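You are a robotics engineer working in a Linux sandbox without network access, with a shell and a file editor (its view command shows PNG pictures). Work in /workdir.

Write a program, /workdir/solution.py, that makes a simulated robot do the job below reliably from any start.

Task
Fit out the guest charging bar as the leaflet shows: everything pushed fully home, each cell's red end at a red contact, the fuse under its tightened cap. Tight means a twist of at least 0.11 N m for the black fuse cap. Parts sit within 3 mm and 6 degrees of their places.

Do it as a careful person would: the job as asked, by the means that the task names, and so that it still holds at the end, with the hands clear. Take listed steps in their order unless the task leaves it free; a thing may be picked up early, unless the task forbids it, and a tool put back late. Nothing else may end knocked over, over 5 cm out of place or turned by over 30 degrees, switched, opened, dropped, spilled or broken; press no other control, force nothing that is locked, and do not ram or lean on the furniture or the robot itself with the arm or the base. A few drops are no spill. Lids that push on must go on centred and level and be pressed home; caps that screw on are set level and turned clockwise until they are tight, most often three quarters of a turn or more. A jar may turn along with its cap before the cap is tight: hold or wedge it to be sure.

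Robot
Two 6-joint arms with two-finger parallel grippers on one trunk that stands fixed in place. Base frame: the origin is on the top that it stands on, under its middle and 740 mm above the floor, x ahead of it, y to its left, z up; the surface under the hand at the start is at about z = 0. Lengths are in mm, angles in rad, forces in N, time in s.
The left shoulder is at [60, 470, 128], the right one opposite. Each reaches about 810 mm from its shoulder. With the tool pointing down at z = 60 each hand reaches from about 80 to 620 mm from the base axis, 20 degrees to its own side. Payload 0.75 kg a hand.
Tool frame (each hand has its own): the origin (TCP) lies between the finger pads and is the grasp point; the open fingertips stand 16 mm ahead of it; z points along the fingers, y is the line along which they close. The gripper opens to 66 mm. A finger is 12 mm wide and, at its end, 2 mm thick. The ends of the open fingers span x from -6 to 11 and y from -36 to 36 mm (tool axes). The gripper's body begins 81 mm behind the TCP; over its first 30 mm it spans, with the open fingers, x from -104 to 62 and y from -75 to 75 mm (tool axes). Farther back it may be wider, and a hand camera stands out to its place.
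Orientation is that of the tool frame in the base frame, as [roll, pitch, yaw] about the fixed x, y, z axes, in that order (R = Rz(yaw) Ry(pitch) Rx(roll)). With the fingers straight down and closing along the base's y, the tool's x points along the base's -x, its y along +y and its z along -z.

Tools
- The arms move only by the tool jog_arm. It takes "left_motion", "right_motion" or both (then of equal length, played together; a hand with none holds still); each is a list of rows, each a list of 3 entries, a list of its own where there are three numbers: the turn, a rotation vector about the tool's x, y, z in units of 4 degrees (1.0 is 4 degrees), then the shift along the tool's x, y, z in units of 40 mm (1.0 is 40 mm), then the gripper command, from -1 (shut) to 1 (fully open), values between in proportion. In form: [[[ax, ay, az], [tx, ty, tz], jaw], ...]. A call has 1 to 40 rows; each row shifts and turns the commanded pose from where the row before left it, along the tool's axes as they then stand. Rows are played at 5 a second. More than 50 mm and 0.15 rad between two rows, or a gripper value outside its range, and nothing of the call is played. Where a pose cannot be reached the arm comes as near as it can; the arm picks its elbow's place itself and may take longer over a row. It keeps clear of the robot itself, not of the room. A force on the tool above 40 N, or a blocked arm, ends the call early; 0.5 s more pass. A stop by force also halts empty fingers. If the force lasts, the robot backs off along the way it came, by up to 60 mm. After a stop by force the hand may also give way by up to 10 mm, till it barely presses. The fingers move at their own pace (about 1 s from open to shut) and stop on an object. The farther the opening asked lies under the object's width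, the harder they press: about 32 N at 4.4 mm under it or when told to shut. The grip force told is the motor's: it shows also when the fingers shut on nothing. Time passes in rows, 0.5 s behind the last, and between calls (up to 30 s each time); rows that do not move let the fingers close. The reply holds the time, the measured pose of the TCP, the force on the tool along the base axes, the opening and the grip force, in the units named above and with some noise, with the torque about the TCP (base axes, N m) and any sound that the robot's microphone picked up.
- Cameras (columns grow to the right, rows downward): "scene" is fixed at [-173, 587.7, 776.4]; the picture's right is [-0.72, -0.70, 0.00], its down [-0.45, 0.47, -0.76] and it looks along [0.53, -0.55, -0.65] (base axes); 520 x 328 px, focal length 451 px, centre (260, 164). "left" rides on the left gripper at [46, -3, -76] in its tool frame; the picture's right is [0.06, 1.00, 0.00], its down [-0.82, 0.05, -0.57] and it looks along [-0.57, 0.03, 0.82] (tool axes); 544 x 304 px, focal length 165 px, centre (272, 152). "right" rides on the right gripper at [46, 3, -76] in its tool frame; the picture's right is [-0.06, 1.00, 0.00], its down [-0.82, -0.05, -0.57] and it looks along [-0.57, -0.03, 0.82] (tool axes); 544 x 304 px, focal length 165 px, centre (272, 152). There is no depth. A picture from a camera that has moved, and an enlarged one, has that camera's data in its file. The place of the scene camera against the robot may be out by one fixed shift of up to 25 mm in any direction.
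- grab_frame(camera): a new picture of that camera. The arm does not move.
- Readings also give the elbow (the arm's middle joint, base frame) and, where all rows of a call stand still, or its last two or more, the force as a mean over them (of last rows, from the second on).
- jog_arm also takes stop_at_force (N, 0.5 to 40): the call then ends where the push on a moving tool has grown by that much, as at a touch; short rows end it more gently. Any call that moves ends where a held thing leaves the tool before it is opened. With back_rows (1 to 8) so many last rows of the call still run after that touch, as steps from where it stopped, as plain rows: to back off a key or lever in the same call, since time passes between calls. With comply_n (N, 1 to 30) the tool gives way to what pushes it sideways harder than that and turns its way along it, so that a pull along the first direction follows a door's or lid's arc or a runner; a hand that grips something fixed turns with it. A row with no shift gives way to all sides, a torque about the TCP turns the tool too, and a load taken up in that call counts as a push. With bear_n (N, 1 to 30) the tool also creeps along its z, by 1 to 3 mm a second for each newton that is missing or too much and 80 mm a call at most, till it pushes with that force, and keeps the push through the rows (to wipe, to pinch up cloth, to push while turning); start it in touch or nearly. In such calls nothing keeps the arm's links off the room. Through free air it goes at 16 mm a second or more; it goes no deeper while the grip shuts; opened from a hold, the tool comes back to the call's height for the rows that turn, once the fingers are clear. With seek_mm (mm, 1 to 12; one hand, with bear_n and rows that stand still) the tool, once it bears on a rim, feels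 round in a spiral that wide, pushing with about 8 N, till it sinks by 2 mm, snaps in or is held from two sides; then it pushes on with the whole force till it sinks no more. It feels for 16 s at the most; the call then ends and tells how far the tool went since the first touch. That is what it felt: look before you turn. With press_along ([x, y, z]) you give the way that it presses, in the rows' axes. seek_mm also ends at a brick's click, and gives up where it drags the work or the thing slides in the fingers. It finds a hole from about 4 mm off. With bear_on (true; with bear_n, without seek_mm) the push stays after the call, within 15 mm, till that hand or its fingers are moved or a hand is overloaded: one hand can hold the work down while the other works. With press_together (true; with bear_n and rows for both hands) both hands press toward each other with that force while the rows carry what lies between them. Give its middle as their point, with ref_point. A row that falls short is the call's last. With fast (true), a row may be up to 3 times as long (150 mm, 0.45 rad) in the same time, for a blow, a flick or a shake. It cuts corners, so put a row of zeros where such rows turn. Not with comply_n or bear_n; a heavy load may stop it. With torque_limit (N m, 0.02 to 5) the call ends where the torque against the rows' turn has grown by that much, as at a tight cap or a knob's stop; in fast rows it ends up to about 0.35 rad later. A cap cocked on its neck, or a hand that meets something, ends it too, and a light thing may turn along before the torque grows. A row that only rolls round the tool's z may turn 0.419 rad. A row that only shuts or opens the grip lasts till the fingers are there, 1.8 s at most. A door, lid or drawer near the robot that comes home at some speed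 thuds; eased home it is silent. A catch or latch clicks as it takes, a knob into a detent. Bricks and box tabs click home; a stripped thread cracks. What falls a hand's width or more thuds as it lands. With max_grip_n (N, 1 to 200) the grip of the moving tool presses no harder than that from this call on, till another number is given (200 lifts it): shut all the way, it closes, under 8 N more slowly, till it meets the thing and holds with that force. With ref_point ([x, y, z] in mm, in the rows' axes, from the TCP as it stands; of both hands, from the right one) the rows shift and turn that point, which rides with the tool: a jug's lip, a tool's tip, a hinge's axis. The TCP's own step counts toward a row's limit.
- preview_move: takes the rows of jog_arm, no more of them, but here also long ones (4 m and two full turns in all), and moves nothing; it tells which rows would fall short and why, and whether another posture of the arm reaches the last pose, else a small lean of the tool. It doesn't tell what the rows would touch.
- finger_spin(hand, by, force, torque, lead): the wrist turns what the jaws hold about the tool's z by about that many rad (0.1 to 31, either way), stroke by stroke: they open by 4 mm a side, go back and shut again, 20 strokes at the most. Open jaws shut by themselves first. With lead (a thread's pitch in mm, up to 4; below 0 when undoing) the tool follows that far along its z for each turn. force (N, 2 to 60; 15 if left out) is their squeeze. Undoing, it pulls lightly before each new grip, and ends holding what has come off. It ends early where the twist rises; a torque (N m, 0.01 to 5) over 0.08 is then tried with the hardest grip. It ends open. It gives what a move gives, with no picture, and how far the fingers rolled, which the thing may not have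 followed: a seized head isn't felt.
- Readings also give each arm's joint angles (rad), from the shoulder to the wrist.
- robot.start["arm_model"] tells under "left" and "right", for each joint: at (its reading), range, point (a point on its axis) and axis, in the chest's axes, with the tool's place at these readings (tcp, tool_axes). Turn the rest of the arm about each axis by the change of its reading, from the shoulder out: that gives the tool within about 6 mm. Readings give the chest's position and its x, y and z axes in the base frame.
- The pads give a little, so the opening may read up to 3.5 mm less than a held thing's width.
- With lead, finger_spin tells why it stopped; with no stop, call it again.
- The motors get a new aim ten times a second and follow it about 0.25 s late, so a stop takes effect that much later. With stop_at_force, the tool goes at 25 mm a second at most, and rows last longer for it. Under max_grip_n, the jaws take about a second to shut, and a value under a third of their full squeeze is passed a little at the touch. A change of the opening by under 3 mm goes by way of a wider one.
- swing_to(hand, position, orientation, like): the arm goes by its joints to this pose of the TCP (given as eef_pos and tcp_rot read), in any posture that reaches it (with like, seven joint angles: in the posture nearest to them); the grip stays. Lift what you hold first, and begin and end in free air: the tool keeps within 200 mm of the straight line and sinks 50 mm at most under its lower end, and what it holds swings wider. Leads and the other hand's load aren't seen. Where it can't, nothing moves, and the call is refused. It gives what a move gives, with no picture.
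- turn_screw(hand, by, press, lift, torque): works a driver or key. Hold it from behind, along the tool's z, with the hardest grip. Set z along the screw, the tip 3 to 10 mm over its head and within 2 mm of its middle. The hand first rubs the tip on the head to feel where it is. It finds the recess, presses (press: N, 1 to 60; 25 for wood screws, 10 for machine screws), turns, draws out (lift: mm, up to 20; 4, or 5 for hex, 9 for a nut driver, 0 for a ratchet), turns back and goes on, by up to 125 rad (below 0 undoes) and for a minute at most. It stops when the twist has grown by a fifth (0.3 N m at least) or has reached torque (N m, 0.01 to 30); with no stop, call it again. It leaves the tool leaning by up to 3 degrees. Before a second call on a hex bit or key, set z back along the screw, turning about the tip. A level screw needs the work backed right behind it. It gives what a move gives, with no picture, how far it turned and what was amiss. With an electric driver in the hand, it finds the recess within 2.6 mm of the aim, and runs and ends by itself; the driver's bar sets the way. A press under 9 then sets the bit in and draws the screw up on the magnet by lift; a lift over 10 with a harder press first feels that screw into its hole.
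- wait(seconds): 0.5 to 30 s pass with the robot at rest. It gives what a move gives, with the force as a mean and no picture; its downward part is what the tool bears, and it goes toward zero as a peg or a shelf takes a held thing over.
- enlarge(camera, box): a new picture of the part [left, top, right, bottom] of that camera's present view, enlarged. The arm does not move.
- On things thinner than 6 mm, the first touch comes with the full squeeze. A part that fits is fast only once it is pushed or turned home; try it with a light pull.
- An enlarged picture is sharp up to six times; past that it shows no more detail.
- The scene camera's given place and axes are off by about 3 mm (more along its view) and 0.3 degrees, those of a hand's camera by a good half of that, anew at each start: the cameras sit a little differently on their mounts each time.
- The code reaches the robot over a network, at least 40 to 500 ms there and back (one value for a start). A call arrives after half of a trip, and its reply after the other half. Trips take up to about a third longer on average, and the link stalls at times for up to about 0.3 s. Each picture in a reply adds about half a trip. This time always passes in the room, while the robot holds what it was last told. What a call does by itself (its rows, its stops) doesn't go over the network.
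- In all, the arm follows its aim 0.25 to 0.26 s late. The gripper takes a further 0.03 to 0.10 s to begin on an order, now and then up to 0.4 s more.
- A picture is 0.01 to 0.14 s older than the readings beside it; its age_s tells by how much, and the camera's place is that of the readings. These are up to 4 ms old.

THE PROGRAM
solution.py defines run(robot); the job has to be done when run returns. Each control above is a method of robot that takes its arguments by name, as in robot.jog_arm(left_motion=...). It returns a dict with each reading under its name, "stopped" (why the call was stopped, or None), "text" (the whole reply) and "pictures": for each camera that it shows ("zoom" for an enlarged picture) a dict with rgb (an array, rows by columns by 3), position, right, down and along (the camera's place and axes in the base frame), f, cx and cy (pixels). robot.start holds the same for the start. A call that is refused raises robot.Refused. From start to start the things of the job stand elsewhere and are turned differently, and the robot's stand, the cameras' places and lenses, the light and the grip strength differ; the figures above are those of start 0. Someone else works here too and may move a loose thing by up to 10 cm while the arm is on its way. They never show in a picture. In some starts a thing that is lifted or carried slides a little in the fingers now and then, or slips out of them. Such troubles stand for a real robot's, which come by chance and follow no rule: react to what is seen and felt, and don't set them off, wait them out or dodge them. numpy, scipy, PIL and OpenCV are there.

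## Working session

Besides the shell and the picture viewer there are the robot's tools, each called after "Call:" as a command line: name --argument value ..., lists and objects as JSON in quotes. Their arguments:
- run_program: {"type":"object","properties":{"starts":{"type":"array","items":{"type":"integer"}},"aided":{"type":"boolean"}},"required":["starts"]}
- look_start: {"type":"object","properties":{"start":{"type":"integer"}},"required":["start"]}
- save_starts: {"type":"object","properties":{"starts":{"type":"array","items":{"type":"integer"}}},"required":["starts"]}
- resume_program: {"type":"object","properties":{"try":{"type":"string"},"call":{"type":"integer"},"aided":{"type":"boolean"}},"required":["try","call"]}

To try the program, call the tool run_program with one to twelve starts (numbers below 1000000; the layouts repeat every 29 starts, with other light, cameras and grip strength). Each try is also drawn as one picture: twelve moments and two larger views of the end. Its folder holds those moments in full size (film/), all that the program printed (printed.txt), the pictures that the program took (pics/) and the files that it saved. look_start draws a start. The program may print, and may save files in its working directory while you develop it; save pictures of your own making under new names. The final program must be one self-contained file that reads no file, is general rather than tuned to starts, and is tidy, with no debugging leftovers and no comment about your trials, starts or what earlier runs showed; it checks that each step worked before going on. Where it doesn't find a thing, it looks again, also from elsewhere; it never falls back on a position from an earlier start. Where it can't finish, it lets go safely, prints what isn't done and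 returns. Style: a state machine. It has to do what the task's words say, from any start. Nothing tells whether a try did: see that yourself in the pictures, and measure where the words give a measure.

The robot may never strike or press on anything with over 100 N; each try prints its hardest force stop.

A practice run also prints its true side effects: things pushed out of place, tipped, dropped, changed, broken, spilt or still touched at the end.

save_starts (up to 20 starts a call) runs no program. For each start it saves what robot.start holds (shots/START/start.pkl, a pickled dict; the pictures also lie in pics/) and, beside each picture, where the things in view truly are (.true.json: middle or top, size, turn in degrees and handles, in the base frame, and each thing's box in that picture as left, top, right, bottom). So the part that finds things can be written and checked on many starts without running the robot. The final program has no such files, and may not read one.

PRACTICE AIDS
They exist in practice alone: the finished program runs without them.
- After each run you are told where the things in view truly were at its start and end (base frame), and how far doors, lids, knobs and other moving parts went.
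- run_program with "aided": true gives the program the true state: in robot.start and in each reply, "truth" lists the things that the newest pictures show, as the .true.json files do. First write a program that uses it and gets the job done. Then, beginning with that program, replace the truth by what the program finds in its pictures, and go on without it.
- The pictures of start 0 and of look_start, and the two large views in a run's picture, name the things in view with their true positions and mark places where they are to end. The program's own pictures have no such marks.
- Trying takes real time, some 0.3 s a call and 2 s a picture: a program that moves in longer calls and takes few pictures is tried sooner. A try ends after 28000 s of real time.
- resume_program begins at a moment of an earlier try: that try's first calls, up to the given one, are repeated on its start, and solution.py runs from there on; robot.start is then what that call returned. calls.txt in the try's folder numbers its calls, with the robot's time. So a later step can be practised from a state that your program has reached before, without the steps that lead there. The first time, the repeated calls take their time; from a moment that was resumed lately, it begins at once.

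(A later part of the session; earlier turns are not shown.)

```bash
cd /workdir/dev; cat src/80_job.py
```

```text
# ---------------------------------------------------------------- the job

SEEN, MOST_SETBACKS = 0.3, 10
TIGHT = 0.22    # N m at the wrist: the 0.11 asked for, the joint's friction, and a margin
SURVEY_SHIFTS = ((0, 0, 0), (45, 70, 0), (-45, -70, 0), (0, 100, -50), (0, -100, -50))


class State(enum.Enum):
    CALIBRATE = enum.auto()
    SURVEY = enum.auto()
    CHOOSE = enum.auto()
    LOCATE = enum.auto()
    SEARCH = enum.auto()
    PLAN = enum.auto()
    APPROACH = enum.auto()
    GRIP = enum.auto()
    CARRY = enum.auto()
    SET_DOWN = enum.auto()
    INSERT = enum.auto()
    PRESS = enum.auto()
    TIGHTEN = enum.auto()
    RELEASE = enum.auto()
    CHECK = enum.auto()
    INSPECT = enum.auto()
    RECOVER = enum.auto()
    FINISH = enum.auto()
    DONE = enum.auto()


class Job:
    """The state machine: each state is the method of its name, which returns the next state."""

    def __init__(self, robot):
        self.robot, self.scene = robot, Scene()
        self.rig = Rig(robot, self.scene)
        self.part = self.scene.parts[0]
        self.arm = self.leg = self.hold = None
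        self.base = None        # the pose of what the part goes into, as the working arm sees it
        self.views = []
        self.surveys = 0
        self.low = False        # whether the working hand is down among the things

    def run(self):
        state = State.CALIBRATE
        state = D.resume(self, state)  #D
        while state is not State.DONE:
            D.state(state)  #D
            try:
                state = getattr(self, state.name.lower())()
            except (Setback, self.robot.Refused) as trouble:
                print(f"{self.part.name}, {state.name.lower()}: {trouble}"[:110])
                D.log("SETBACK", trouble)  #D
                self.part.setbacks += 1
                state = State.DONE if state is State.FINISH else State.RECOVER
        left = [part.name for part in self.scene.parts if not part.seated]
        print("Not done: " + ", ".join(left) if left else "The bar is fitted out.")

    # finding

    def calibrate(self):
        for arm in self.rig.arms:
            self.rig.park(arm)
        for arm in self.rig.arms:
            self.rig.calibrate(arm)
        self.scene.leaflets = [self.scene.bar @ pose((330, y, 0)) for y in range(-800, 801, 400)]
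        return State.SURVEY

    def survey(self):
        scene = self.scene
        views = self.rig.survey(SURVEY_SHIFTS[self.surveys % len(SURVEY_SHIFTS)])
        self.surveys += 1
        loose = sorted((part for part in scene.parts if not part.seated), key=plainness)
        for part in loose:
            part.frame = None
        scene.block, scene.clutter = find_block(views, scene), []
        scene.leaflets = find_leaflets(views, scene) or scene.leaflets
        if scene.block is None:
            raise Setback("the block is not to be seen")
        scene.clutter = find_clutter(views, scene)
        for part in loose:
            fit = find_part(part, views, scene)
            part.frame = fit.frame if fit.support * fit.belief > (0.15 if part is self.part and self.surveys > 1 else 0.25) else None
            D.log("  found", part.name, ps(fit.frame), fit.support, fit.belief)  #D
        D.views("survey", views, *[(part, part.frame) for part in scene.parts])  #D
        return State.CHOOSE

    def choose(self):
        left = [part for part in self.scene.parts if not part.seated]
        if not left:
            return State.INSPECT
        self.part = left[0]
        if self.part.frame is None:
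            raise Setback("it is not to be seen")
        return State.LOCATE

    def locate(self):
        part, scene = self.part, self.scene
        self.views = self.rig.look_twice(part.middle, 170, part.shape.radius + 35, apply(part.frame, 0.7 * part.shape.hull + 0.3 * part.shape.centre), part)
        fits = [fit_part(part, self.views, [part.frame], scene, 7)] if self.views else [Fit(part.frame)]
        fits += [search_near(part, view, part.middle, 14, self.views, scene) for view in self.views]
        fit = max(fits, key=lambda fit: fit.evidence)
        D.log("  located", ps(fit.frame), np.array([f.support * f.belief for f in fits]), fit.belief, "moved", dg(gap(part.nearest_alike(fit.frame, part.frame), part.frame)))  #D
        D.views("locate", self.views, (part, fit.frame))  #D
        if fit.support * fit.belief < SEEN:
            return State.SEARCH
        part.frame, part.ruled_out = fit.frame, []
        for other in scene.parts:
            if other is not part and not other.seated and other.frame is not None and norm(other.middle - part.middle) < 70:
                fit = fit_part(other, self.views, [other.frame], scene, 6)
                other.frame = fit.frame if fit.support * fit.belief > 0.4 else other.frame
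        return State.PLAN

    def search(self):
        """Look around the place where the part was believed to be."""
        part, place = self.part, self.part.middle * (1, 1, 0) + 25 * EZ
        part.ruled_out, part.frame = part.ruled_out[-2:] + [place], None
        views = self.rig.look_twice(place, 270, 135, place + circle(70, 0, count=12), part)
        fit = find_part(part, views, self.scene)
        D.log("  searched", ps(fit.frame), fit.support, fit.belief)  #D
        D.views("search", views, (part, fit.frame))  #D
        part.frame = fit.frame if fit.support * fit.belief > 0.25 else None
        raise Setback("it was not where it had been")

    def plan(self):
        self.leg = Planner(self.part, self.scene, self.rig.arms).first_leg()
        if self.leg is None:
            raise Setback("no grip reaches it")
        self.arm = self.leg.arm
        D.log("  leg", self.arm.side, "w", self.leg.grip.width, "tilt", self.leg.grip.tilt / DEG, "tool", ps(self.part.frame @ self.leg.grip.tool), "goal", ps(self.leg.goal), self.leg.seats)  #D
        return State.APPROACH

    # picking up

    def approach(self):
        """Come up to the grip in steps, and see after each that the part is still there."""
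        arm, part, grip = self.arm, self.part, self.leg.grip
        others = self.scene.things(part, TRUNK)
        arm.set_jaw(room_cost(part.frame @ grip.tool, grip.width, others)[1])
        self.rig.travel(arm, route_to(arm, part.frame @ grip.tool @ pose(-BACK * EZ), self.scene.things()))
        for back, spread in ((BACK, 5.0), (36.0, 2.5)):
            if back < BACK:
                self.low = True
                unless_stopped(arm.glide(part.frame @ grip.tool @ pose(-back * EZ), 12))
            self.views.append(arm.photograph(part.middle + (part.shape.radius + 10) * sphere_points(30)))
            reaches = narrowing(spread, self.views[-1:], part.frame)
            fit = fit_shape(self.views, part.shape, part.frame, reaches, (part.frame, stiffness(spread, 0.05)), others, 1.2)
            here = fit_shape(self.views[-1:], part.shape, fit.frame, reaches[-1:], (fit.frame, stiffness(0.5, 0.01)), others)
            colour = colour_share(part, fit.frame, self.views[-1], others)
            D.log("  near", dg(gap(fit.frame, part.frame)), fit.support, here.support, here.length, colour)  #D
            D.views("near", self.views[-1:], (part, fit.frame))  #D
            if here.length > 15 and (here.support < 0.2 or colour < 0.25):
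                raise Setback("it is no longer there")
            part.frame = fit.frame
        return State.GRIP

    def grip(self):
        arm, part, grip = self.arm, self.part, self.leg.grip
        goal = part.frame @ grip.tool
        part.failures.append(goal)
        for back, tolerance in ((18, 1.5), (0, 0.8)):
            arm.settle(goal @ pose(-back * EZ), apply(goal, (10 - back) * EZ), tolerance, 3)
            miss = arm.miss(goal @ pose(-back * EZ), apply(goal, 10 * EZ))
            D.log("  miss", back, miss, arm.reply[arm.side + "_force"])  #D
            if norm(miss) > 3.5:
                raise Setback("the fingers met something")
        arm.set_jaw(0)
        D.log("  opening", arm.opening, "of", grip.width, "miss", arm.miss(goal, goal[:3, 3]))  #D
        if not max(grip.width - 5, 2.0) < arm.opening < grip.width + 3:
            arm.set_jaw(max(arm.opening, grip.width) + 8)
            raise Setback("the fingers did not close on it as planned")
        part.failures.pop()
        self.hold, self.base, arm.heard = Hold(arm, part, grip), self.scene.base_of(part)[1], ""
        return State.PRESS if self.entered else State.CARRY

    def carry(self):
        arm, part, hold = self.arm, self.part, self.hold
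        hold.check(arm.glide(shifted(arm.tool, LIFT * EZ), 7))
        if not self.leg.seats:
            return State.SET_DOWN
        self.bring(shifted(self.leg.goal, (part.entry + HOVER) * EZ))
        self.sight(4.0)
        tool = self.tool_at(0)
        room = clearance(apply(tool, np.vstack([both_fingers(FINGER_POINTS, arm.opening), BODY_POINTS])), self.scene.things(part))
        D.log("  room", room, "leeway", leeway(arm.joints_for(tool)), "support", hold.support)  #D
        if room < -1.0 or leeway(arm.joints_for(tool)) < -0.03 or hold.support < 0.15:
            raise Setback("it lies askew in the fingers")
        return State.INSERT

    def bring(self, frame):
        self.rig.travel(self.arm, route_to(self.arm, self.hold.tool_for(frame), self.scene.things(self.part), self.hold.load))
        self.hold.check()

    def set_down(self):
        arm, hold, goal = self.arm, self.hold, self.leg.goal
        self.bring(shifted(goal, LIFT * EZ))
        view = arm.photograph(apply(hold.frame, self.part.shape.hull * 1.3))
        hold.sight(view, [])
        D.views("set", [view], (self.part, hold.frame))  #D
        for height, pace in ((8, 10), (-1, 3)):
            hold.check(arm.glide(hold.tool_for(shifted(goal, height * EZ)), pace))
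        self.let_go()
        return State.LOCATE if self.part.setbacks < MOST_SETBACKS else State.FINISH

    def let_go(self):
        arm, hold = self.arm, self.hold
        self.part.frame, self.hold = hold.frame, None
        arm.set_jaw(room_cost(arm.tool, max(hold.grip.width, arm.opening), self.scene.things(self.part))[1])
        self.back_off()

    def back_off(self):
        if self.low:
            self.arm.glide(self.arm.tool @ pose(-BACK * EZ), 11)
            self.low = False

    # seating

    @property
    def seat(self):
        return self.part.nearest_alike(self.base @ self.part.seat, self.hold.frame)

    @property
    def offset(self):
        """Where the held part's leading end is against its place in the seat."""
        end = min(self.part.shape.low[2], 0) * EZ * (self.part.fitting == "plug")
        return apply(self.hold.frame, end) - apply(self.seat, end)

    @property
    def entered(self):
        depth = 2.0 if self.part.fitting == "screw" else 3.5
        return norm(self.offset[:2]) < 5 and -6 < self.offset[2] < self.part.entry - depth and angle_between(self.hold.frame, self.seat) < 0.3

    def tool_at(self, height, aside=(0, 0)):
        return self.hold.tool_for(shifted(self.seat, np.r_[aside, height]))

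    def sight(self, spread):
        """See the held part and what it goes into in one picture."""
        part, hold, shape = self.part, self.hold, self.scene.base_of(self.part)[0]
        view = self.arm.photograph(np.vstack([apply(hold.frame, part.shape.hull), self.seat[:3, 3] + box(64, 64, 1)]))
        others = self.scene.things(part, part.host, BAR, TRUNK)
        hold.sight(view, others + [(shape, self.base)])
        self.base = see_base(part, view, self.base, hold.frame, self.scene, spread)
        D.log("  offset", self.offset, dg(gap(hold.frame, self.seat))[3:])  #D
        D.views("sight", [view], (part, hold.frame), (part.host or "bar", self.base))  #D

    def insert(self):
        """Lower the part lightly on its opening, and again a little aside, till it sinks in."""
        arm, part, aim = self.arm, self.part, Aim(self.part.play)
        for attempt in range(14):
            if attempt % 2 == 0:
                self.hold.check(arm.glide(self.tool_at(part.entry + 7)))
                self.sight(2.0)
            aside = aim.best()
            mouth = self.seat[:3, 3] + np.r_[aside, 2.5]
            arm.settle(self.tool_at(part.entry + 2.5, aside), mouth, 0.3 + 0.35 * part.play, 3)
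            before = self.offset  #D
            for depth in (7, 10):
                self.hold.check(arm.glide(self.tool_at(part.entry - depth, aside), 3, (-2 * EZ, mouth)))
                D.log("  peck", aside, before, self.offset, "IN" if self.entered else "out", arm.reply[arm.side + "_force"])  #D
                if self.entered or self.offset[2] > part.entry - 1.5:
                    break
            if self.entered:
                self.sight(2.0)
                if self.entered:
                    return State.PRESS
            aim.missed(self.offset[:2])
        part.failures.append(self.tool_at(0))
        raise Setback("it does not go in")

    def press(self):
        """Push the part home, harder each time, and once more after it has snapped."""
        arm, part = self.arm, self.part
        for force in {"plug": (8, 16, 24, 30, 34), "cell": (5, 10, 16)}.get(part.fitting, (4,)):
            snapped = "snap" in arm.heard
            self.hold.check()
            arm.glide(shifted(arm.tool, -0.5 * max(self.offset[2], 0) * EZ), 3, (-force * EZ, self.seat[:3, 3]), rest=2)
            D.log("  press", force, self.offset, dg(gap(self.hold.frame, self.seat))[3:], arm.reply[arm.side + "_force"])  #D
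            if snapped:
                break
        for _ in range(3):
            if part.fitting == "drop" and self.offset[2] > 1.5:
                arm.glide(shifted(arm.tool, -self.offset[2] * EZ), 3, (-3 * EZ, self.seat[:3, 3]), rest=2)
                D.log("  press", self.offset, arm.reply[arm.side + "_force"])  #D
        arm.glide(arm.tool, 3, (0 * EZ, self.seat[:3, 3]))
        D.log("  eased", self.offset, arm.reply[arm.side + "_force"])  #D
        return State.TIGHTEN if part.fitting == "screw" else State.RELEASE

    def tighten(self):
        """Run the cap down in strokes with a grip light enough to slip, and try it with a firm one where it stops."""
        arm, part, tight = self.arm, self.part, False
        part.frame, self.hold = self.seat, None
        for stroke in range(8):
            arm.set_jaw(35)
            arm.roll(-2.75 - arm.joints[5])
            over = pose(apply(part.frame, (27 - min(stroke, 3)) * EZ), axes_from(-part.frame[:3, 2], arm.tool[:3, 1]))
            arm.settle(over, over[:3, 3], 0.7, 3)
            arm.set_jaw(0, max_grip_n=12)
            arm.glide(shifted(arm.tool, -1.5 * EZ), 3, (-2 * EZ, over[:3, 3]))
            D.log("  shut", arm.miss(over, over[:3, 3]), arm.opening, arm.twist, arm.reply[arm.side + "_force"])  #D
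            stopped = arm.roll(4.9, torque_limit=0.07)
            D.log("  stroke", arm.miss(over, over[:3, 3]), arm.joints[5], arm.twist, arm.opening)  #D
            tight = (stopped or stroke > 3) and self.twist_tight()
            if tight or arm.opening < 15:
                break
        arm.set_jaw(36, max_grip_n=200)
        self.back_off()
        if not tight:
            raise Setback("it does not get tight")
        return State.CHECK

    def twist_tight(self):
        """Twist in small steps with the full grip. Returns whether the cap has borne the torque."""
        arm, twists = self.arm, []
        arm.set_jaw(0, max_grip_n=200)
        while len(twists) < 20 and arm.joints[5] < HIGHEST[5]:
            arm.roll(0.04)
            twists.append(arm.twist)
            D.log("  twist", arm.twist, arm.joints[5], arm.opening)  #D
            if sum(twists[-3:]) / 3 > TIGHT:
                return True
        return False

    def release(self):
        self.let_go()
        return State.CHECK

    def seen_home(self, part, view, tolerance):
        """Whether a view shows the part in its seat. Its pose is set to what is seen."""
        scene, (shape, known) = self.scene, self.scene.base_of(part)
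        base = see_base(part, view, known, scene.seat_of(part), scene, 5.0)
        seat = part.nearest_alike(base @ part.seat, part.frame)
        others = scene.things(part, part.host, BAR, TRUNK) + [(shape, base)]
        fit = best_fit([view], part.shape, [seat, shifted(seat, 4 * EZ)], 3, (seat, stiffness((0.8, 0.8, 4), 0.06)), others)
        off = gap(part.nearest_alike(fit.frame, seat), seat)
        colour = colour_share(part, fit.frame, view, others)
        D.log("  check", part.name, dg(off), fit.support, fit.length, colour, "of", tolerance)  #D
        D.views("check", [view], (part, fit.frame), (part.host or "bar", base))  #D
        home = fit.support > 0.2 and colour > 0.3 and norm(off[:2]) < 2.5 and off[2] < tolerance and norm(off[3:]) < 6 * DEG
        part.frame = scene.seat_of(part) if home else known @ inv(base) @ fit.frame
        return home

    def about_seat(self, part):
        seat = self.scene.seat_of(part)
        return np.vstack([apply(seat, part.shape.hull * 1.2), seat[:3, 3] + box(90, 90, 1)])

    def seen_home_from_side(self, part, tolerance):
        seat = self.scene.seat_of(part)
        hidden = self.rig.hidden(seat[:3, 3], 170, seat[:3, 3] + lathe([(10, 2), (10, 12)], count=6), part)
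        view = self.rig.look_at(seat[:3, 3], 170, self.about_seat(part), 4 * hidden + 6 * VIEW_WAYS[:, 2])[1]
        return bool(view) and self.seen_home(part, view, tolerance)

    def check(self):
        """A part that has snapped need only be there; any other is measured from the side."""
        part = self.part
        part.seated = "snap" in self.arm.heard and self.seen_home(part, self.arm.photograph(self.about_seat(part)), 4.5) \
            or self.seen_home_from_side(part, 1.2 if part.fitting in ("plug", "cell") else 2.2)
        if not part.seated:
            raise Setback("it is not home")
        return State.CHOOSE

    def inspect(self):
        """See that everything that shows is still in its seat."""
        targets = apply(self.scene.bar, [(0, y, 60) for y in (130, -40, -205)])
        for k, target in enumerate(targets):
            parts = [part for part in self.scene.parts[1:] if norm(targets - part.middle).argmin() == k]
            points = np.vstack([self.about_seat(part) for part in parts])
            view = self.rig.look_at(target, 220, points, 5 * norm(VIEW_WAYS - unit((-1, 0, 1.5))), 1.0)[1]
            for part in parts:
                if not (view and self.seen_home(part, view, 4.5) or self.seen_home_from_side(part, 3.0)):
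                    self.part, part.seated = part, False
                    raise Setback("it is no longer home")
        return State.FINISH

    # when things go wrong

    def recover(self):
        arm, part, hold = self.arm, self.part, self.hold
        if hold and not hold.lost and not self.entered and part.setbacks <= MOST_SETBACKS:
            arm.glide(shifted(arm.tool, 25 * EZ))
            goal = place_to_leave(part, self.scene, arm, hold.inside, hold.grip.width)
            if goal is not None:
                self.leg = Leg(arm, hold.grip, goal, False)
                return State.SET_DOWN
        if hold:
            self.let_go()
        self.back_off()
        if part.setbacks >= MOST_SETBACKS:
            return State.FINISH
        if not self.scene.leaflets:
            return State.CALIBRATE
        return State.SURVEY if part.frame is None else State.LOCATE

    def finish(self):
        for arm in self.rig.arms:
            self.rig.park(arm)
        return State.DONE


def run(robot):
    robot = D.begin(robot); D.job = Job(robot); D.job.run(); return  #D
    Job(robot).run()
```

```bash
cd /workdir/dev; cat src/70_plan.py src/75_rig.py
```

```text
# ---------------------------------------------------------------- planning

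BACK, LIFT, HOVER = 80.0, 45.0, 30.0
VIEW_WAYS = np.array([EZ] + [turn(EZ * bearing * DEG) @ turn(EY * slant * DEG) @ EZ
                             for slant in (10, 20, 30, 42, 55) for bearing in range(0, 360, 30)])


def route_to(arm, goal, things, load=None):
    """Joint angles that lead to a pose clear of the things, or None. The load is points in the tool's frame."""
    points = np.vstack([both_fingers(FINGER_POINTS[::2], arm.opening), BODY_POINTS] + ([] if load is None else [load]))
    ends = arm.joints, arm.joints_for(goal)
    places = [arm.tool_at(joints)[:3, 3] for joints in ends]
    rooms = [clearance(apply(arm.tool_at(joints), points), things) for joints in ends]

    def raised(joints, height):
        tool = shifted(arm.tool_at(joints), height * EZ)
        inward = unit((arm.shoulder - apply(tool, -HAND * EZ)) * (1, 1, 0))
        trials = arm.joints_for(np.array([shifted(tool, inward * pull) for pull in range(0, 300, 10)]))
        return np.clip(trials[np.argmax(trials[:, 2] > min(joints[2], 0.6) - 0.01)], LOWEST, HIGHEST)

    @functools.cache
    def clear(first, second):
        a, b = (raised(ends[end], height) if height else ends[end] for end, height in (first, second))
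        for joints in np.linspace(a, b, int(np.abs(b - a) @ (500, 400, 250, 150, 150, 80) / 25) + 2)[1:]:
            tool = arm.tool_at(joints)
            needed = min([20.0] + [room - 2 + 0.1 * norm(tool[:3, 3] - place) for room, place in zip(rooms, places)])
            if clearance(apply(tool, points), things) < needed:
                return False
        return True

    for up, down in sorted(itertools.product((0, 50, 110, 180, 250), repeat=2), key=sum):
        stops = list(dict.fromkeys([(0, 0), (0, up), (1, down), (1, 0)]))
        if all(clear(first, second) for first, second in zip(stops, stops[1:])):
            return [raised(ends[end], height) if height else ends[end] for end, height in stops[1:]]
    return None


def viewpoints(arm, target, distance):
    """Poses of the tool, by way and roll, from which its camera sees a point clear of the fingers."""
    eyes = np.array([pose(target + distance * way, axes_from(-way, EY)) for way in VIEW_WAYS])
    rolls = np.array([spin(roll * DEG) for roll in range(0, 360, 30)])
    sight = pose(arm.mount[:3, 3], turn(EY * -9 * DEG))
    return eyes[:, None] @ rolls @ inv(sight)


def reach_cost(arm, tools, lift):
    """How awkward it is for an arm to be at these poses, over them and behind them; infinite out of reach."""
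    raised = tools.copy()
    raised[..., 2, 3] += lift
    least = np.min([leeway(arm.joints_for(poses)) for poses in (tools, raised, tools @ pose(-BACK * EZ))], axis=0)
    return np.where(least > 0.04, 1.5 * ramp(least, 0.3, 0.04) ** 2, np.inf)


def room_cost(tool, width, things):
    """How cramped the hand is as it comes to a grip or leaves it, and how wide it should open for that."""
    body = clearance(apply(tool, np.vstack([BODY_POINTS, BODY_POINTS[::3] - BACK * EZ])), things)
    best = (np.inf, min(width + 6, OPEN))
    if body < 5:
        return best
    for opening in sorted({min(width + extra, OPEN) for extra in (16, 10, 6)}, reverse=True):
        points = both_fingers(FINGER_POINTS, opening)
        path = np.vstack([points, both_fingers(FINGER_TIP, width + 2), both_fingers(FINGER_TIP, (width + opening) / 2)]
                         + [both_fingers(FINGER_TIP, opening) - back * EZ for back in (8, 16, 26, 38)])
        room = clearance(apply(tool, path), things, 5)
        if room > -0.5:
            best = min(best, (3 * ramp(room, 4.5, -0.5) ** 2 + 0.8 * ramp(opening - width, 16, 6) ** 2, opening))
        if room > 4.5 or room < -8:
            break
    return best[0] + 1.5 * ramp(body, 20, 5) ** 2, best[1]


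def seating_cost(part, grip, tool):
    """How poorly a grip, with the tool so posed at the seat, serves to seat the part."""
    slant = np.arccos(np.clip(-tool[2, 2], -1, 1))
    if not grip.across or slant > {"screw": 1, "cell": 31}.get(part.fitting, 81) * DEG:
        return np.inf
    if part.fitting == "cell":
        return (slant / (30 * DEG)) ** 2 + 20 * abs(tool[2, 1])
    return ((grip.tilt - part.best_tilt) / (45 * DEG)) ** 2


def resting_places(part, scene, ups):
    """Poses with one of these ways up, with their cost, in which a part can be set on the free table."""
    places = []
    for y, up, yaw in itertools.product((-230, -140, -50, 50, 140, 230), ups, range(0, 360, 30)):
        frame = spin(yaw * DEG) @ pose(axes=turn_between(up, EZ)) @ pose(-part.shape.centre)
        frame = shifted(frame, (scene.bar[0, 3] - 112, y, -apply(frame, part.shape.points)[:, 2].min()))
        places.append((frame, 4.0 if up[2] > 0.9 and part.fitting != "screw" else 2.5))
    things = scene.things(part, BAR, TRUNK)
    return [(frame, cost) for frame, cost in places
            if clearance(apply(frame, part.shape.centre) * (1, 1, 0) + lathe([(20, 13), (50, 13)], count=12), things) > 12]


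def place_to_leave(part, scene, arm, inside, width):
    """The best pose on the table for a part that lies so in an arm's hand, or None."""
    frames, tolls = zip(*resting_places(part, scene, part.rests + [(arm.tool @ inside)[2, :3], -inside[2, :3]]))
    frames = np.array([part.nearest_alike(frame, pose(axes=DOWN) @ inside) if not part.folds and abs(frame[2, 2]) < 0.5 else frame
                       for frame in frames])
    tools, things = frames @ inv(inside), scene.things(part)
    steady = np.array([max(abs(frame[2, :3] @ up) for up in part.rests) > 0.98 for frame in frames])
    costs = reach_cost(arm, tools, LIFT) + tolls + 2.0 * ~steady + norm(tools[:, :3, 3] - arm.tool[:3, 3]) / 300
    return next((frames[k] for k in np.argsort(costs) if costs[k] < np.inf and room_cost(tools[k], width, things)[0] < np.inf), None)


@dataclass
class Leg:
    """One carry: by which arm and grip, and to which pose of the part."""
    arm: Arm
    grip: Grip
    goal: np.ndarray
    seats: bool


class Planner:
    """Finds the cheapest way to a part's seat, if need be with the part set down and gripped anew on the way."""

    def __init__(self, part, scene, arms):
        self.part, self.scene, self.arms, self.things = part, scene, arms, scene.things(part)
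        self.tools = np.array([grip.tool for grip in part.grips])
        self.alike = np.unique([self.kind_of(grip) for grip in part.grips], axis=0, return_inverse=True)[1].ravel()
        self.frames, self.tolls, self.costs, self.checked = [], [], [], set()

    def kind_of(self, grip):
        """What is the same for grips that the part's symmetry turns into each other."""
        closing = grip.tool[0, 1 if grip.across else 2] + 1j * grip.tool[1, 1 if grip.across else 2]
        bearing = closing ** self.part.folds
        return np.round(np.r_[grip.tool[2], grip.width, bearing.real, bearing.imag] + 1e-4, 2) + 0.0

    def add_place(self, frame, toll, lift):
        tools = frame @ self.tools
        slant = np.arccos(np.clip(-tools[:, 2, 2], -1, 1))
        low = (tools[:, 2, :3] @ BODY_POINTS.T).min(1) + tools[:, 2, 3]
        usable = (low > 5) & (slant < 85 * DEG)
        costs = np.full((len(self.arms), len(tools)), np.inf)
        if usable.any():
            costs[:, usable] = [reach_cost(arm, tools[usable], lift) for arm in self.arms]
        for failed in self.part.failures:
            costs += 1.5 * ramp(angle_between(tools, failed), 50 * DEG, 0) * (norm(tools[:, :3, 3] - failed[:3, 3]) < 30)
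        self.frames.append(frame)
        self.tolls.append(toll)
        self.costs.append(costs + 0.4 * (slant / (45 * DEG)) ** 2 + [grip.cost / 2 for grip in self.part.grips])

    def check(self, place, k):
        """Add the cost of the room that a grip has at a place. Returns whether that was known already."""
        if (place, k) in self.checked:
            return True
        self.checked.add((place, k))
        self.costs[place][:, k] += room_cost(self.frames[place] @ self.tools[k], self.part.grips[k].width, self.things)[0]
        return False

    def cheapest(self):
        """The cost and the carries, as (arm, place, grip, place, grip), of the way from place 0 to place 1."""
        order = np.argsort(self.alike, kind="stable")
        firsts = np.searchsorted(self.alike[order], np.arange(self.alike.max() + 1))
        kinds = np.minimum.reduceat(np.array(self.costs)[..., order], firsts, axis=2).reshape(len(self.frames), -1)
        onward, stops = [kinds[1]], []
        for _ in range(2):
            stops.append(kinds + ((kinds + onward[-1]).min(1) + self.tolls)[:, None])
            onward.append(np.minimum(kinds[1], stops[-1].min(0)))
        place, carries = 0, []
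        total = (kinds[0] + onward[-1]).min()
        while place != 1 and total < np.inf:
            rest = onward.pop()
            choice = (kinds[place] + rest).argmin()
            goal = 1 if rest[choice] == kinds[1, choice] else stops[len(onward) - 1][:, choice].argmin()
            side, kind = divmod(choice, len(firsts))
            taken, left = (np.where(self.alike == kind, self.costs[end][side], np.inf).argmin() for end in (place, goal))
            carries.append((side, place, taken, goal, left))
            place = goal
        return total, carries

    def solve(self):
        while True:
            total, carries = self.cheapest()
            if all([self.check(*end) for carry in carries for end in (carry[1:3], carry[3:5])]):
                return total, carries

    def first_leg(self):
        part, seat = self.part, self.scene.seat_of(self.part)
        self.add_place(part.frame, np.inf, LIFT)
        self.add_place(seat, np.inf, part.entry + HOVER)
        self.costs[1] += [seating_cost(part, grip, seat @ grip.tool) for grip in part.grips]
        total, carries = self.solve()
        if total > 4:
            for place in (0, 1):
                for k in np.flatnonzero(self.costs[place].min(0) < np.inf):
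                    self.check(place, k)
            for frame, toll in resting_places(part, self.scene, part.rests):
                self.add_place(frame, toll, LIFT)
            total, carries = self.solve()
        if not carries:
            return None
        side, _, taken, goal, left = carries[0]
        return Leg(self.arms[side], part.grips[taken], self.frames[goal] @ self.tools[left] @ inv(self.tools[taken]), goal == 1)


# ---------------------------------------------------------------- moving and looking

class Setback(Exception):
    """A step did not work."""


def unless_stopped(stopped):
    if stopped:
        raise Setback(str(stopped))


class Rig:
    """The two arms in the scene; one works while the other is parked."""

    def __init__(self, robot, scene):
        self.arms = [Arm(robot, "left"), Arm(robot, "right")]
        self.scene, self.sightings = scene, []

    def other(self, arm):
        return self.arms[arm is self.arms[0]]

    def home(self, arm):
        return pose((230, arm.sign * 480, 260), DOWN)

    def parked(self, arm):
        return norm(arm.tool[:3, 3] - self.home(arm)[:3, 3]) < 60

    def park(self, arm):
        if not self.parked(arm):
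            arm.swing(route_to(arm, self.home(arm), self.scene.things()) or [arm.joints_for(self.home(arm))])

    def travel(self, arm, route):
        if route is None:
            raise Setback("there is no clear way")
        self.park(self.other(arm))
        unless_stopped(arm.swing(route))

    def look_at(self, target, distance, points, dislike, upright=0.0):
        """Photograph the points along the least disliked of the VIEW_WAYS to the target that a camera can take."""
        things, options = self.scene.things(), []
        for arm in self.arms:
            tools = viewpoints(arm, target, distance)
            costs = (dislike[:, None] + upright * (1 - (tools @ arm.mount)[..., 1, 0])).ravel()
            tools = tools.reshape(-1, 4, 4)
            joints = arm.joints_for(tools)
            costs += 0.15 * np.abs(joints - arm.joints).sum(1) + 0.3 * self.parked(arm)
            options += [(costs[k], arm, tools[k]) for k in np.flatnonzero(leeway(joints) > 0.08)]
        for _, arm, tool in sorted(options, key=lambda option: option[0]):
            if clearance(apply(tool, np.vstack([both_fingers(FINGER_POINTS, OPEN), BODY_POINTS])), things) > 22:
                route = route_to(arm, tool, things)
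                if route:
                    arm.jaw = 1.0
                    self.travel(arm, route)
                    return arm, arm.photograph(points)
        return None, None

    def hidden(self, target, distance, points, without):
        """For each of the VIEW_WAYS to a target, the share of the points that other things hide."""
        things = self.scene.things(without)
        return np.array([1 - in_sight(target + distance * way, points, things).mean() for way in VIEW_WAYS])

    def look_twice(self, target, distance, radius, points, without):
        """Views of a place from two sides, from which as few of the points as possible are hidden."""
        hidden, views = self.hidden(target, distance, points, without), []
        for apart, strictness in ((15 * DEG, 1.5), (45 * DEG, 6)):
            angles = np.arccos(np.clip(VIEW_WAYS @ (unit(views[0].camera[:3, 3] - target) if views else EZ), -1, 1))
            view = self.look_at(target, distance, target + radius * sphere_points(30), 4 * hidden + strictness * (angles - apart) ** 2)[1]
            views += [view] if view else []
        return views

    def sight_bar(self, arm, view, reaches):
        """Add what a view shows of the bar to the calibration."""
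        bar = self.scene.bar
        fit = None if bar is None else fit_shape([view], BAR, bar, reaches, None, self.scene.things(BAR, TRUNK, LEAFLET))
        if reaches[0] > 10 and (fit is None or fit.support < 0.62):
            found = find_bar(view)
            fit = found if found and (fit is None or found.frame[:3, 1] @ bar[:3, 1] > 0 and found.support > fit.support) else fit
        if fit is None or fit.support < 0.5 or fit.length < 600:
            return None
        self.sightings.append(Sighting.of(arm, view, fit))
        bar = pose(fit.frame[:3, 3] * (1, 1, 0), axes_from(EZ, fit.frame[:3, 1])) if bar is None else bar
        self.scene.bar = calibrate(self.arms, self.sightings, bar, 100.0)
        return fit

    def calibrate(self, arm):
        """Find the arm's fingertips in its camera, and its joints' offsets and the colour white on the bar."""
        good = 0
        for x, y, z, yaw in ((240, 130, 270, 0), (300, 190, 230, -75), (330, 100, 200, 50),
                             (260, 20, 250, 0), (200, 60, 280, -20), (340, 260, 260, -30)):
            self.travel(arm, [arm.joints_for(pose((x, arm.sign * y, z), turn(EZ * arm.sign * yaw * DEG) @ DOWN))])
            if arm.mount is arm.told_mount:
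                tips = fit_fingertips(arm, [arm.photograph(apply(arm.tool, box(20, 84, (-8, 20)))).picture])
                arm.mount = inv(tips.frame) @ arm.told_mount if tips.support > 0.4 else arm.mount
                D.log("tips", ps(tips.frame), tips.support)  #D
            bar = self.scene.bar
            view = arm.photograph(box((150, 380), (-380, 380), 80) if bar is None else apply(bar, box(160, (-290, 260), (30, 40))))
            fit = self.sight_bar(arm, view, (25, 16, 12, 9, 6, 4, 2.5, 1.5))
            D.log("bar", fit and fit.support, ps(self.scene.bar), arm.offsets / DEG)  #D
            if fit:
                plates = apply(fit.frame, np.vstack([rectangle(64, 64, PLATE_TOP, y=k * PITCH) for k in range(-2, 3)]))
                pixels = view.project(plates[view.shows(plates)])[0]
                arm.white = np.percentile(view.sample(pixels[None])[0] * view.white, 75, axis=0)
                good += 1
            if good == 3:
                return
        if good < 2:
            raise Setback("the bar is not to be seen")

    def survey(self, shift):
        """Views of the whole work place from above, from stations shifted by so much."""
        shots = []
        for side, (x, y) in itertools.product((-1, 1), ((-60, 100), (-60, 300), (95, 300), (95, 100), (250, 100), (250, 300))):
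            target = apply(self.scene.bar, (x, side * y - 10, 20)) + shift
            arm, view = self.look_at(target, 310, target + box(200, 420, 0), 6 * norm(VIEW_WAYS[:, :2]), 3.0)
            if view:
                shots.append((arm, arm.joints, view))
                self.sight_bar(arm, view, (6, 4, 2.5, 1.5))
        for arm, joints, view in shots:
            view.camera = arm.tool_at(joints) @ arm.mount
        return [view for _, _, view in shots]


class Hold:
    """A part in a hand."""

    def __init__(self, arm, part, grip):
        self.arm, self.part, self.grip = arm, part, grip
        self.pads = np.array([PAD_X, 0, 11])
        off = gap(inv(arm.tool) @ part.frame @ grip.tool @ pose(self.pads), pose(self.pads))
        self.inside = nudged(pose(self.pads), off * (1, 0, 1, 0, 1, 0)) @ pose(-self.pads) @ inv(grip.tool)
        self.support = 0.0

    @property
    def frame(self):
        return self.arm.tool @ self.inside

    @property
    def lost(self):
        return self.arm.opening < 2.0

    @property
    def load(self):
        return apply(self.inside, self.part.shape.hull)

    def tool_for(self, frame):
        return frame @ inv(self.inside)

    def check(self, stopped=None):
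        if self.lost:
            raise Setback("it slipped out of the fingers")
        unless_stopped(stopped)

    def sight(self, view, others):
        """See anew how the part lies between the pads; search widely unless it is just as it was."""
        tool, shape = self.arm.tool, self.part.shape

        def fitted(guesses, slide, tries):
            doubt = stiffness((slide, 0.5, slide), (0.03, slide / 20, 0.03), tool[:3, :3], apply(tool, self.pads) - self.frame[:3, 3])
            return best_fit([view], shape, guesses, min(slide * 1.5, 4), (self.frame, doubt), others, tries=tries)

        fit = fitted([self.frame], 1.0, 0)
        if fit.support < 0.8 * self.support or not self.support:
            slides = [np.r_[down * -tool[2, :3] * (1, 0, 1), 0, swing * DEG, 0]
                      for down, swing in itertools.product((0, 5, -5), (0, 10, -10, 22, -22))]
            fit = fitted([tool @ nudged(pose(self.pads), slide) @ pose(-self.pads) @ self.inside for slide in slides], 4.0, 6)
        D.log("  in hand", dg(gap(inv(tool) @ fit.frame, self.inside)), fit.support, fit.length)  #D
        self.inside, self.support = inv(tool) @ fit.frame, fit.support


class Aim:
    """Where a seat's opening may be, sideways from where it is seen, given the places at which it was not."""

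    def __init__(self, play):
        self.play = play
        self.places = np.array(list(itertools.product(np.linspace(-3.5, 3.5, 29), repeat=2)))
        self.odds = (1 + (norm(self.places) / (0.6 + 0.4 * play)) ** 2) ** -2.5

    def catch(self, offsets):
        return ramp(norm(self.places - offsets[..., None, :]), self.play + 0.4, self.play - 0.3)

    def missed(self, offset):
        self.odds *= 1 - 0.8 * self.catch(offset)

    def best(self):
        return self.places[(self.catch(self.places) @ self.odds).argmax()]
```

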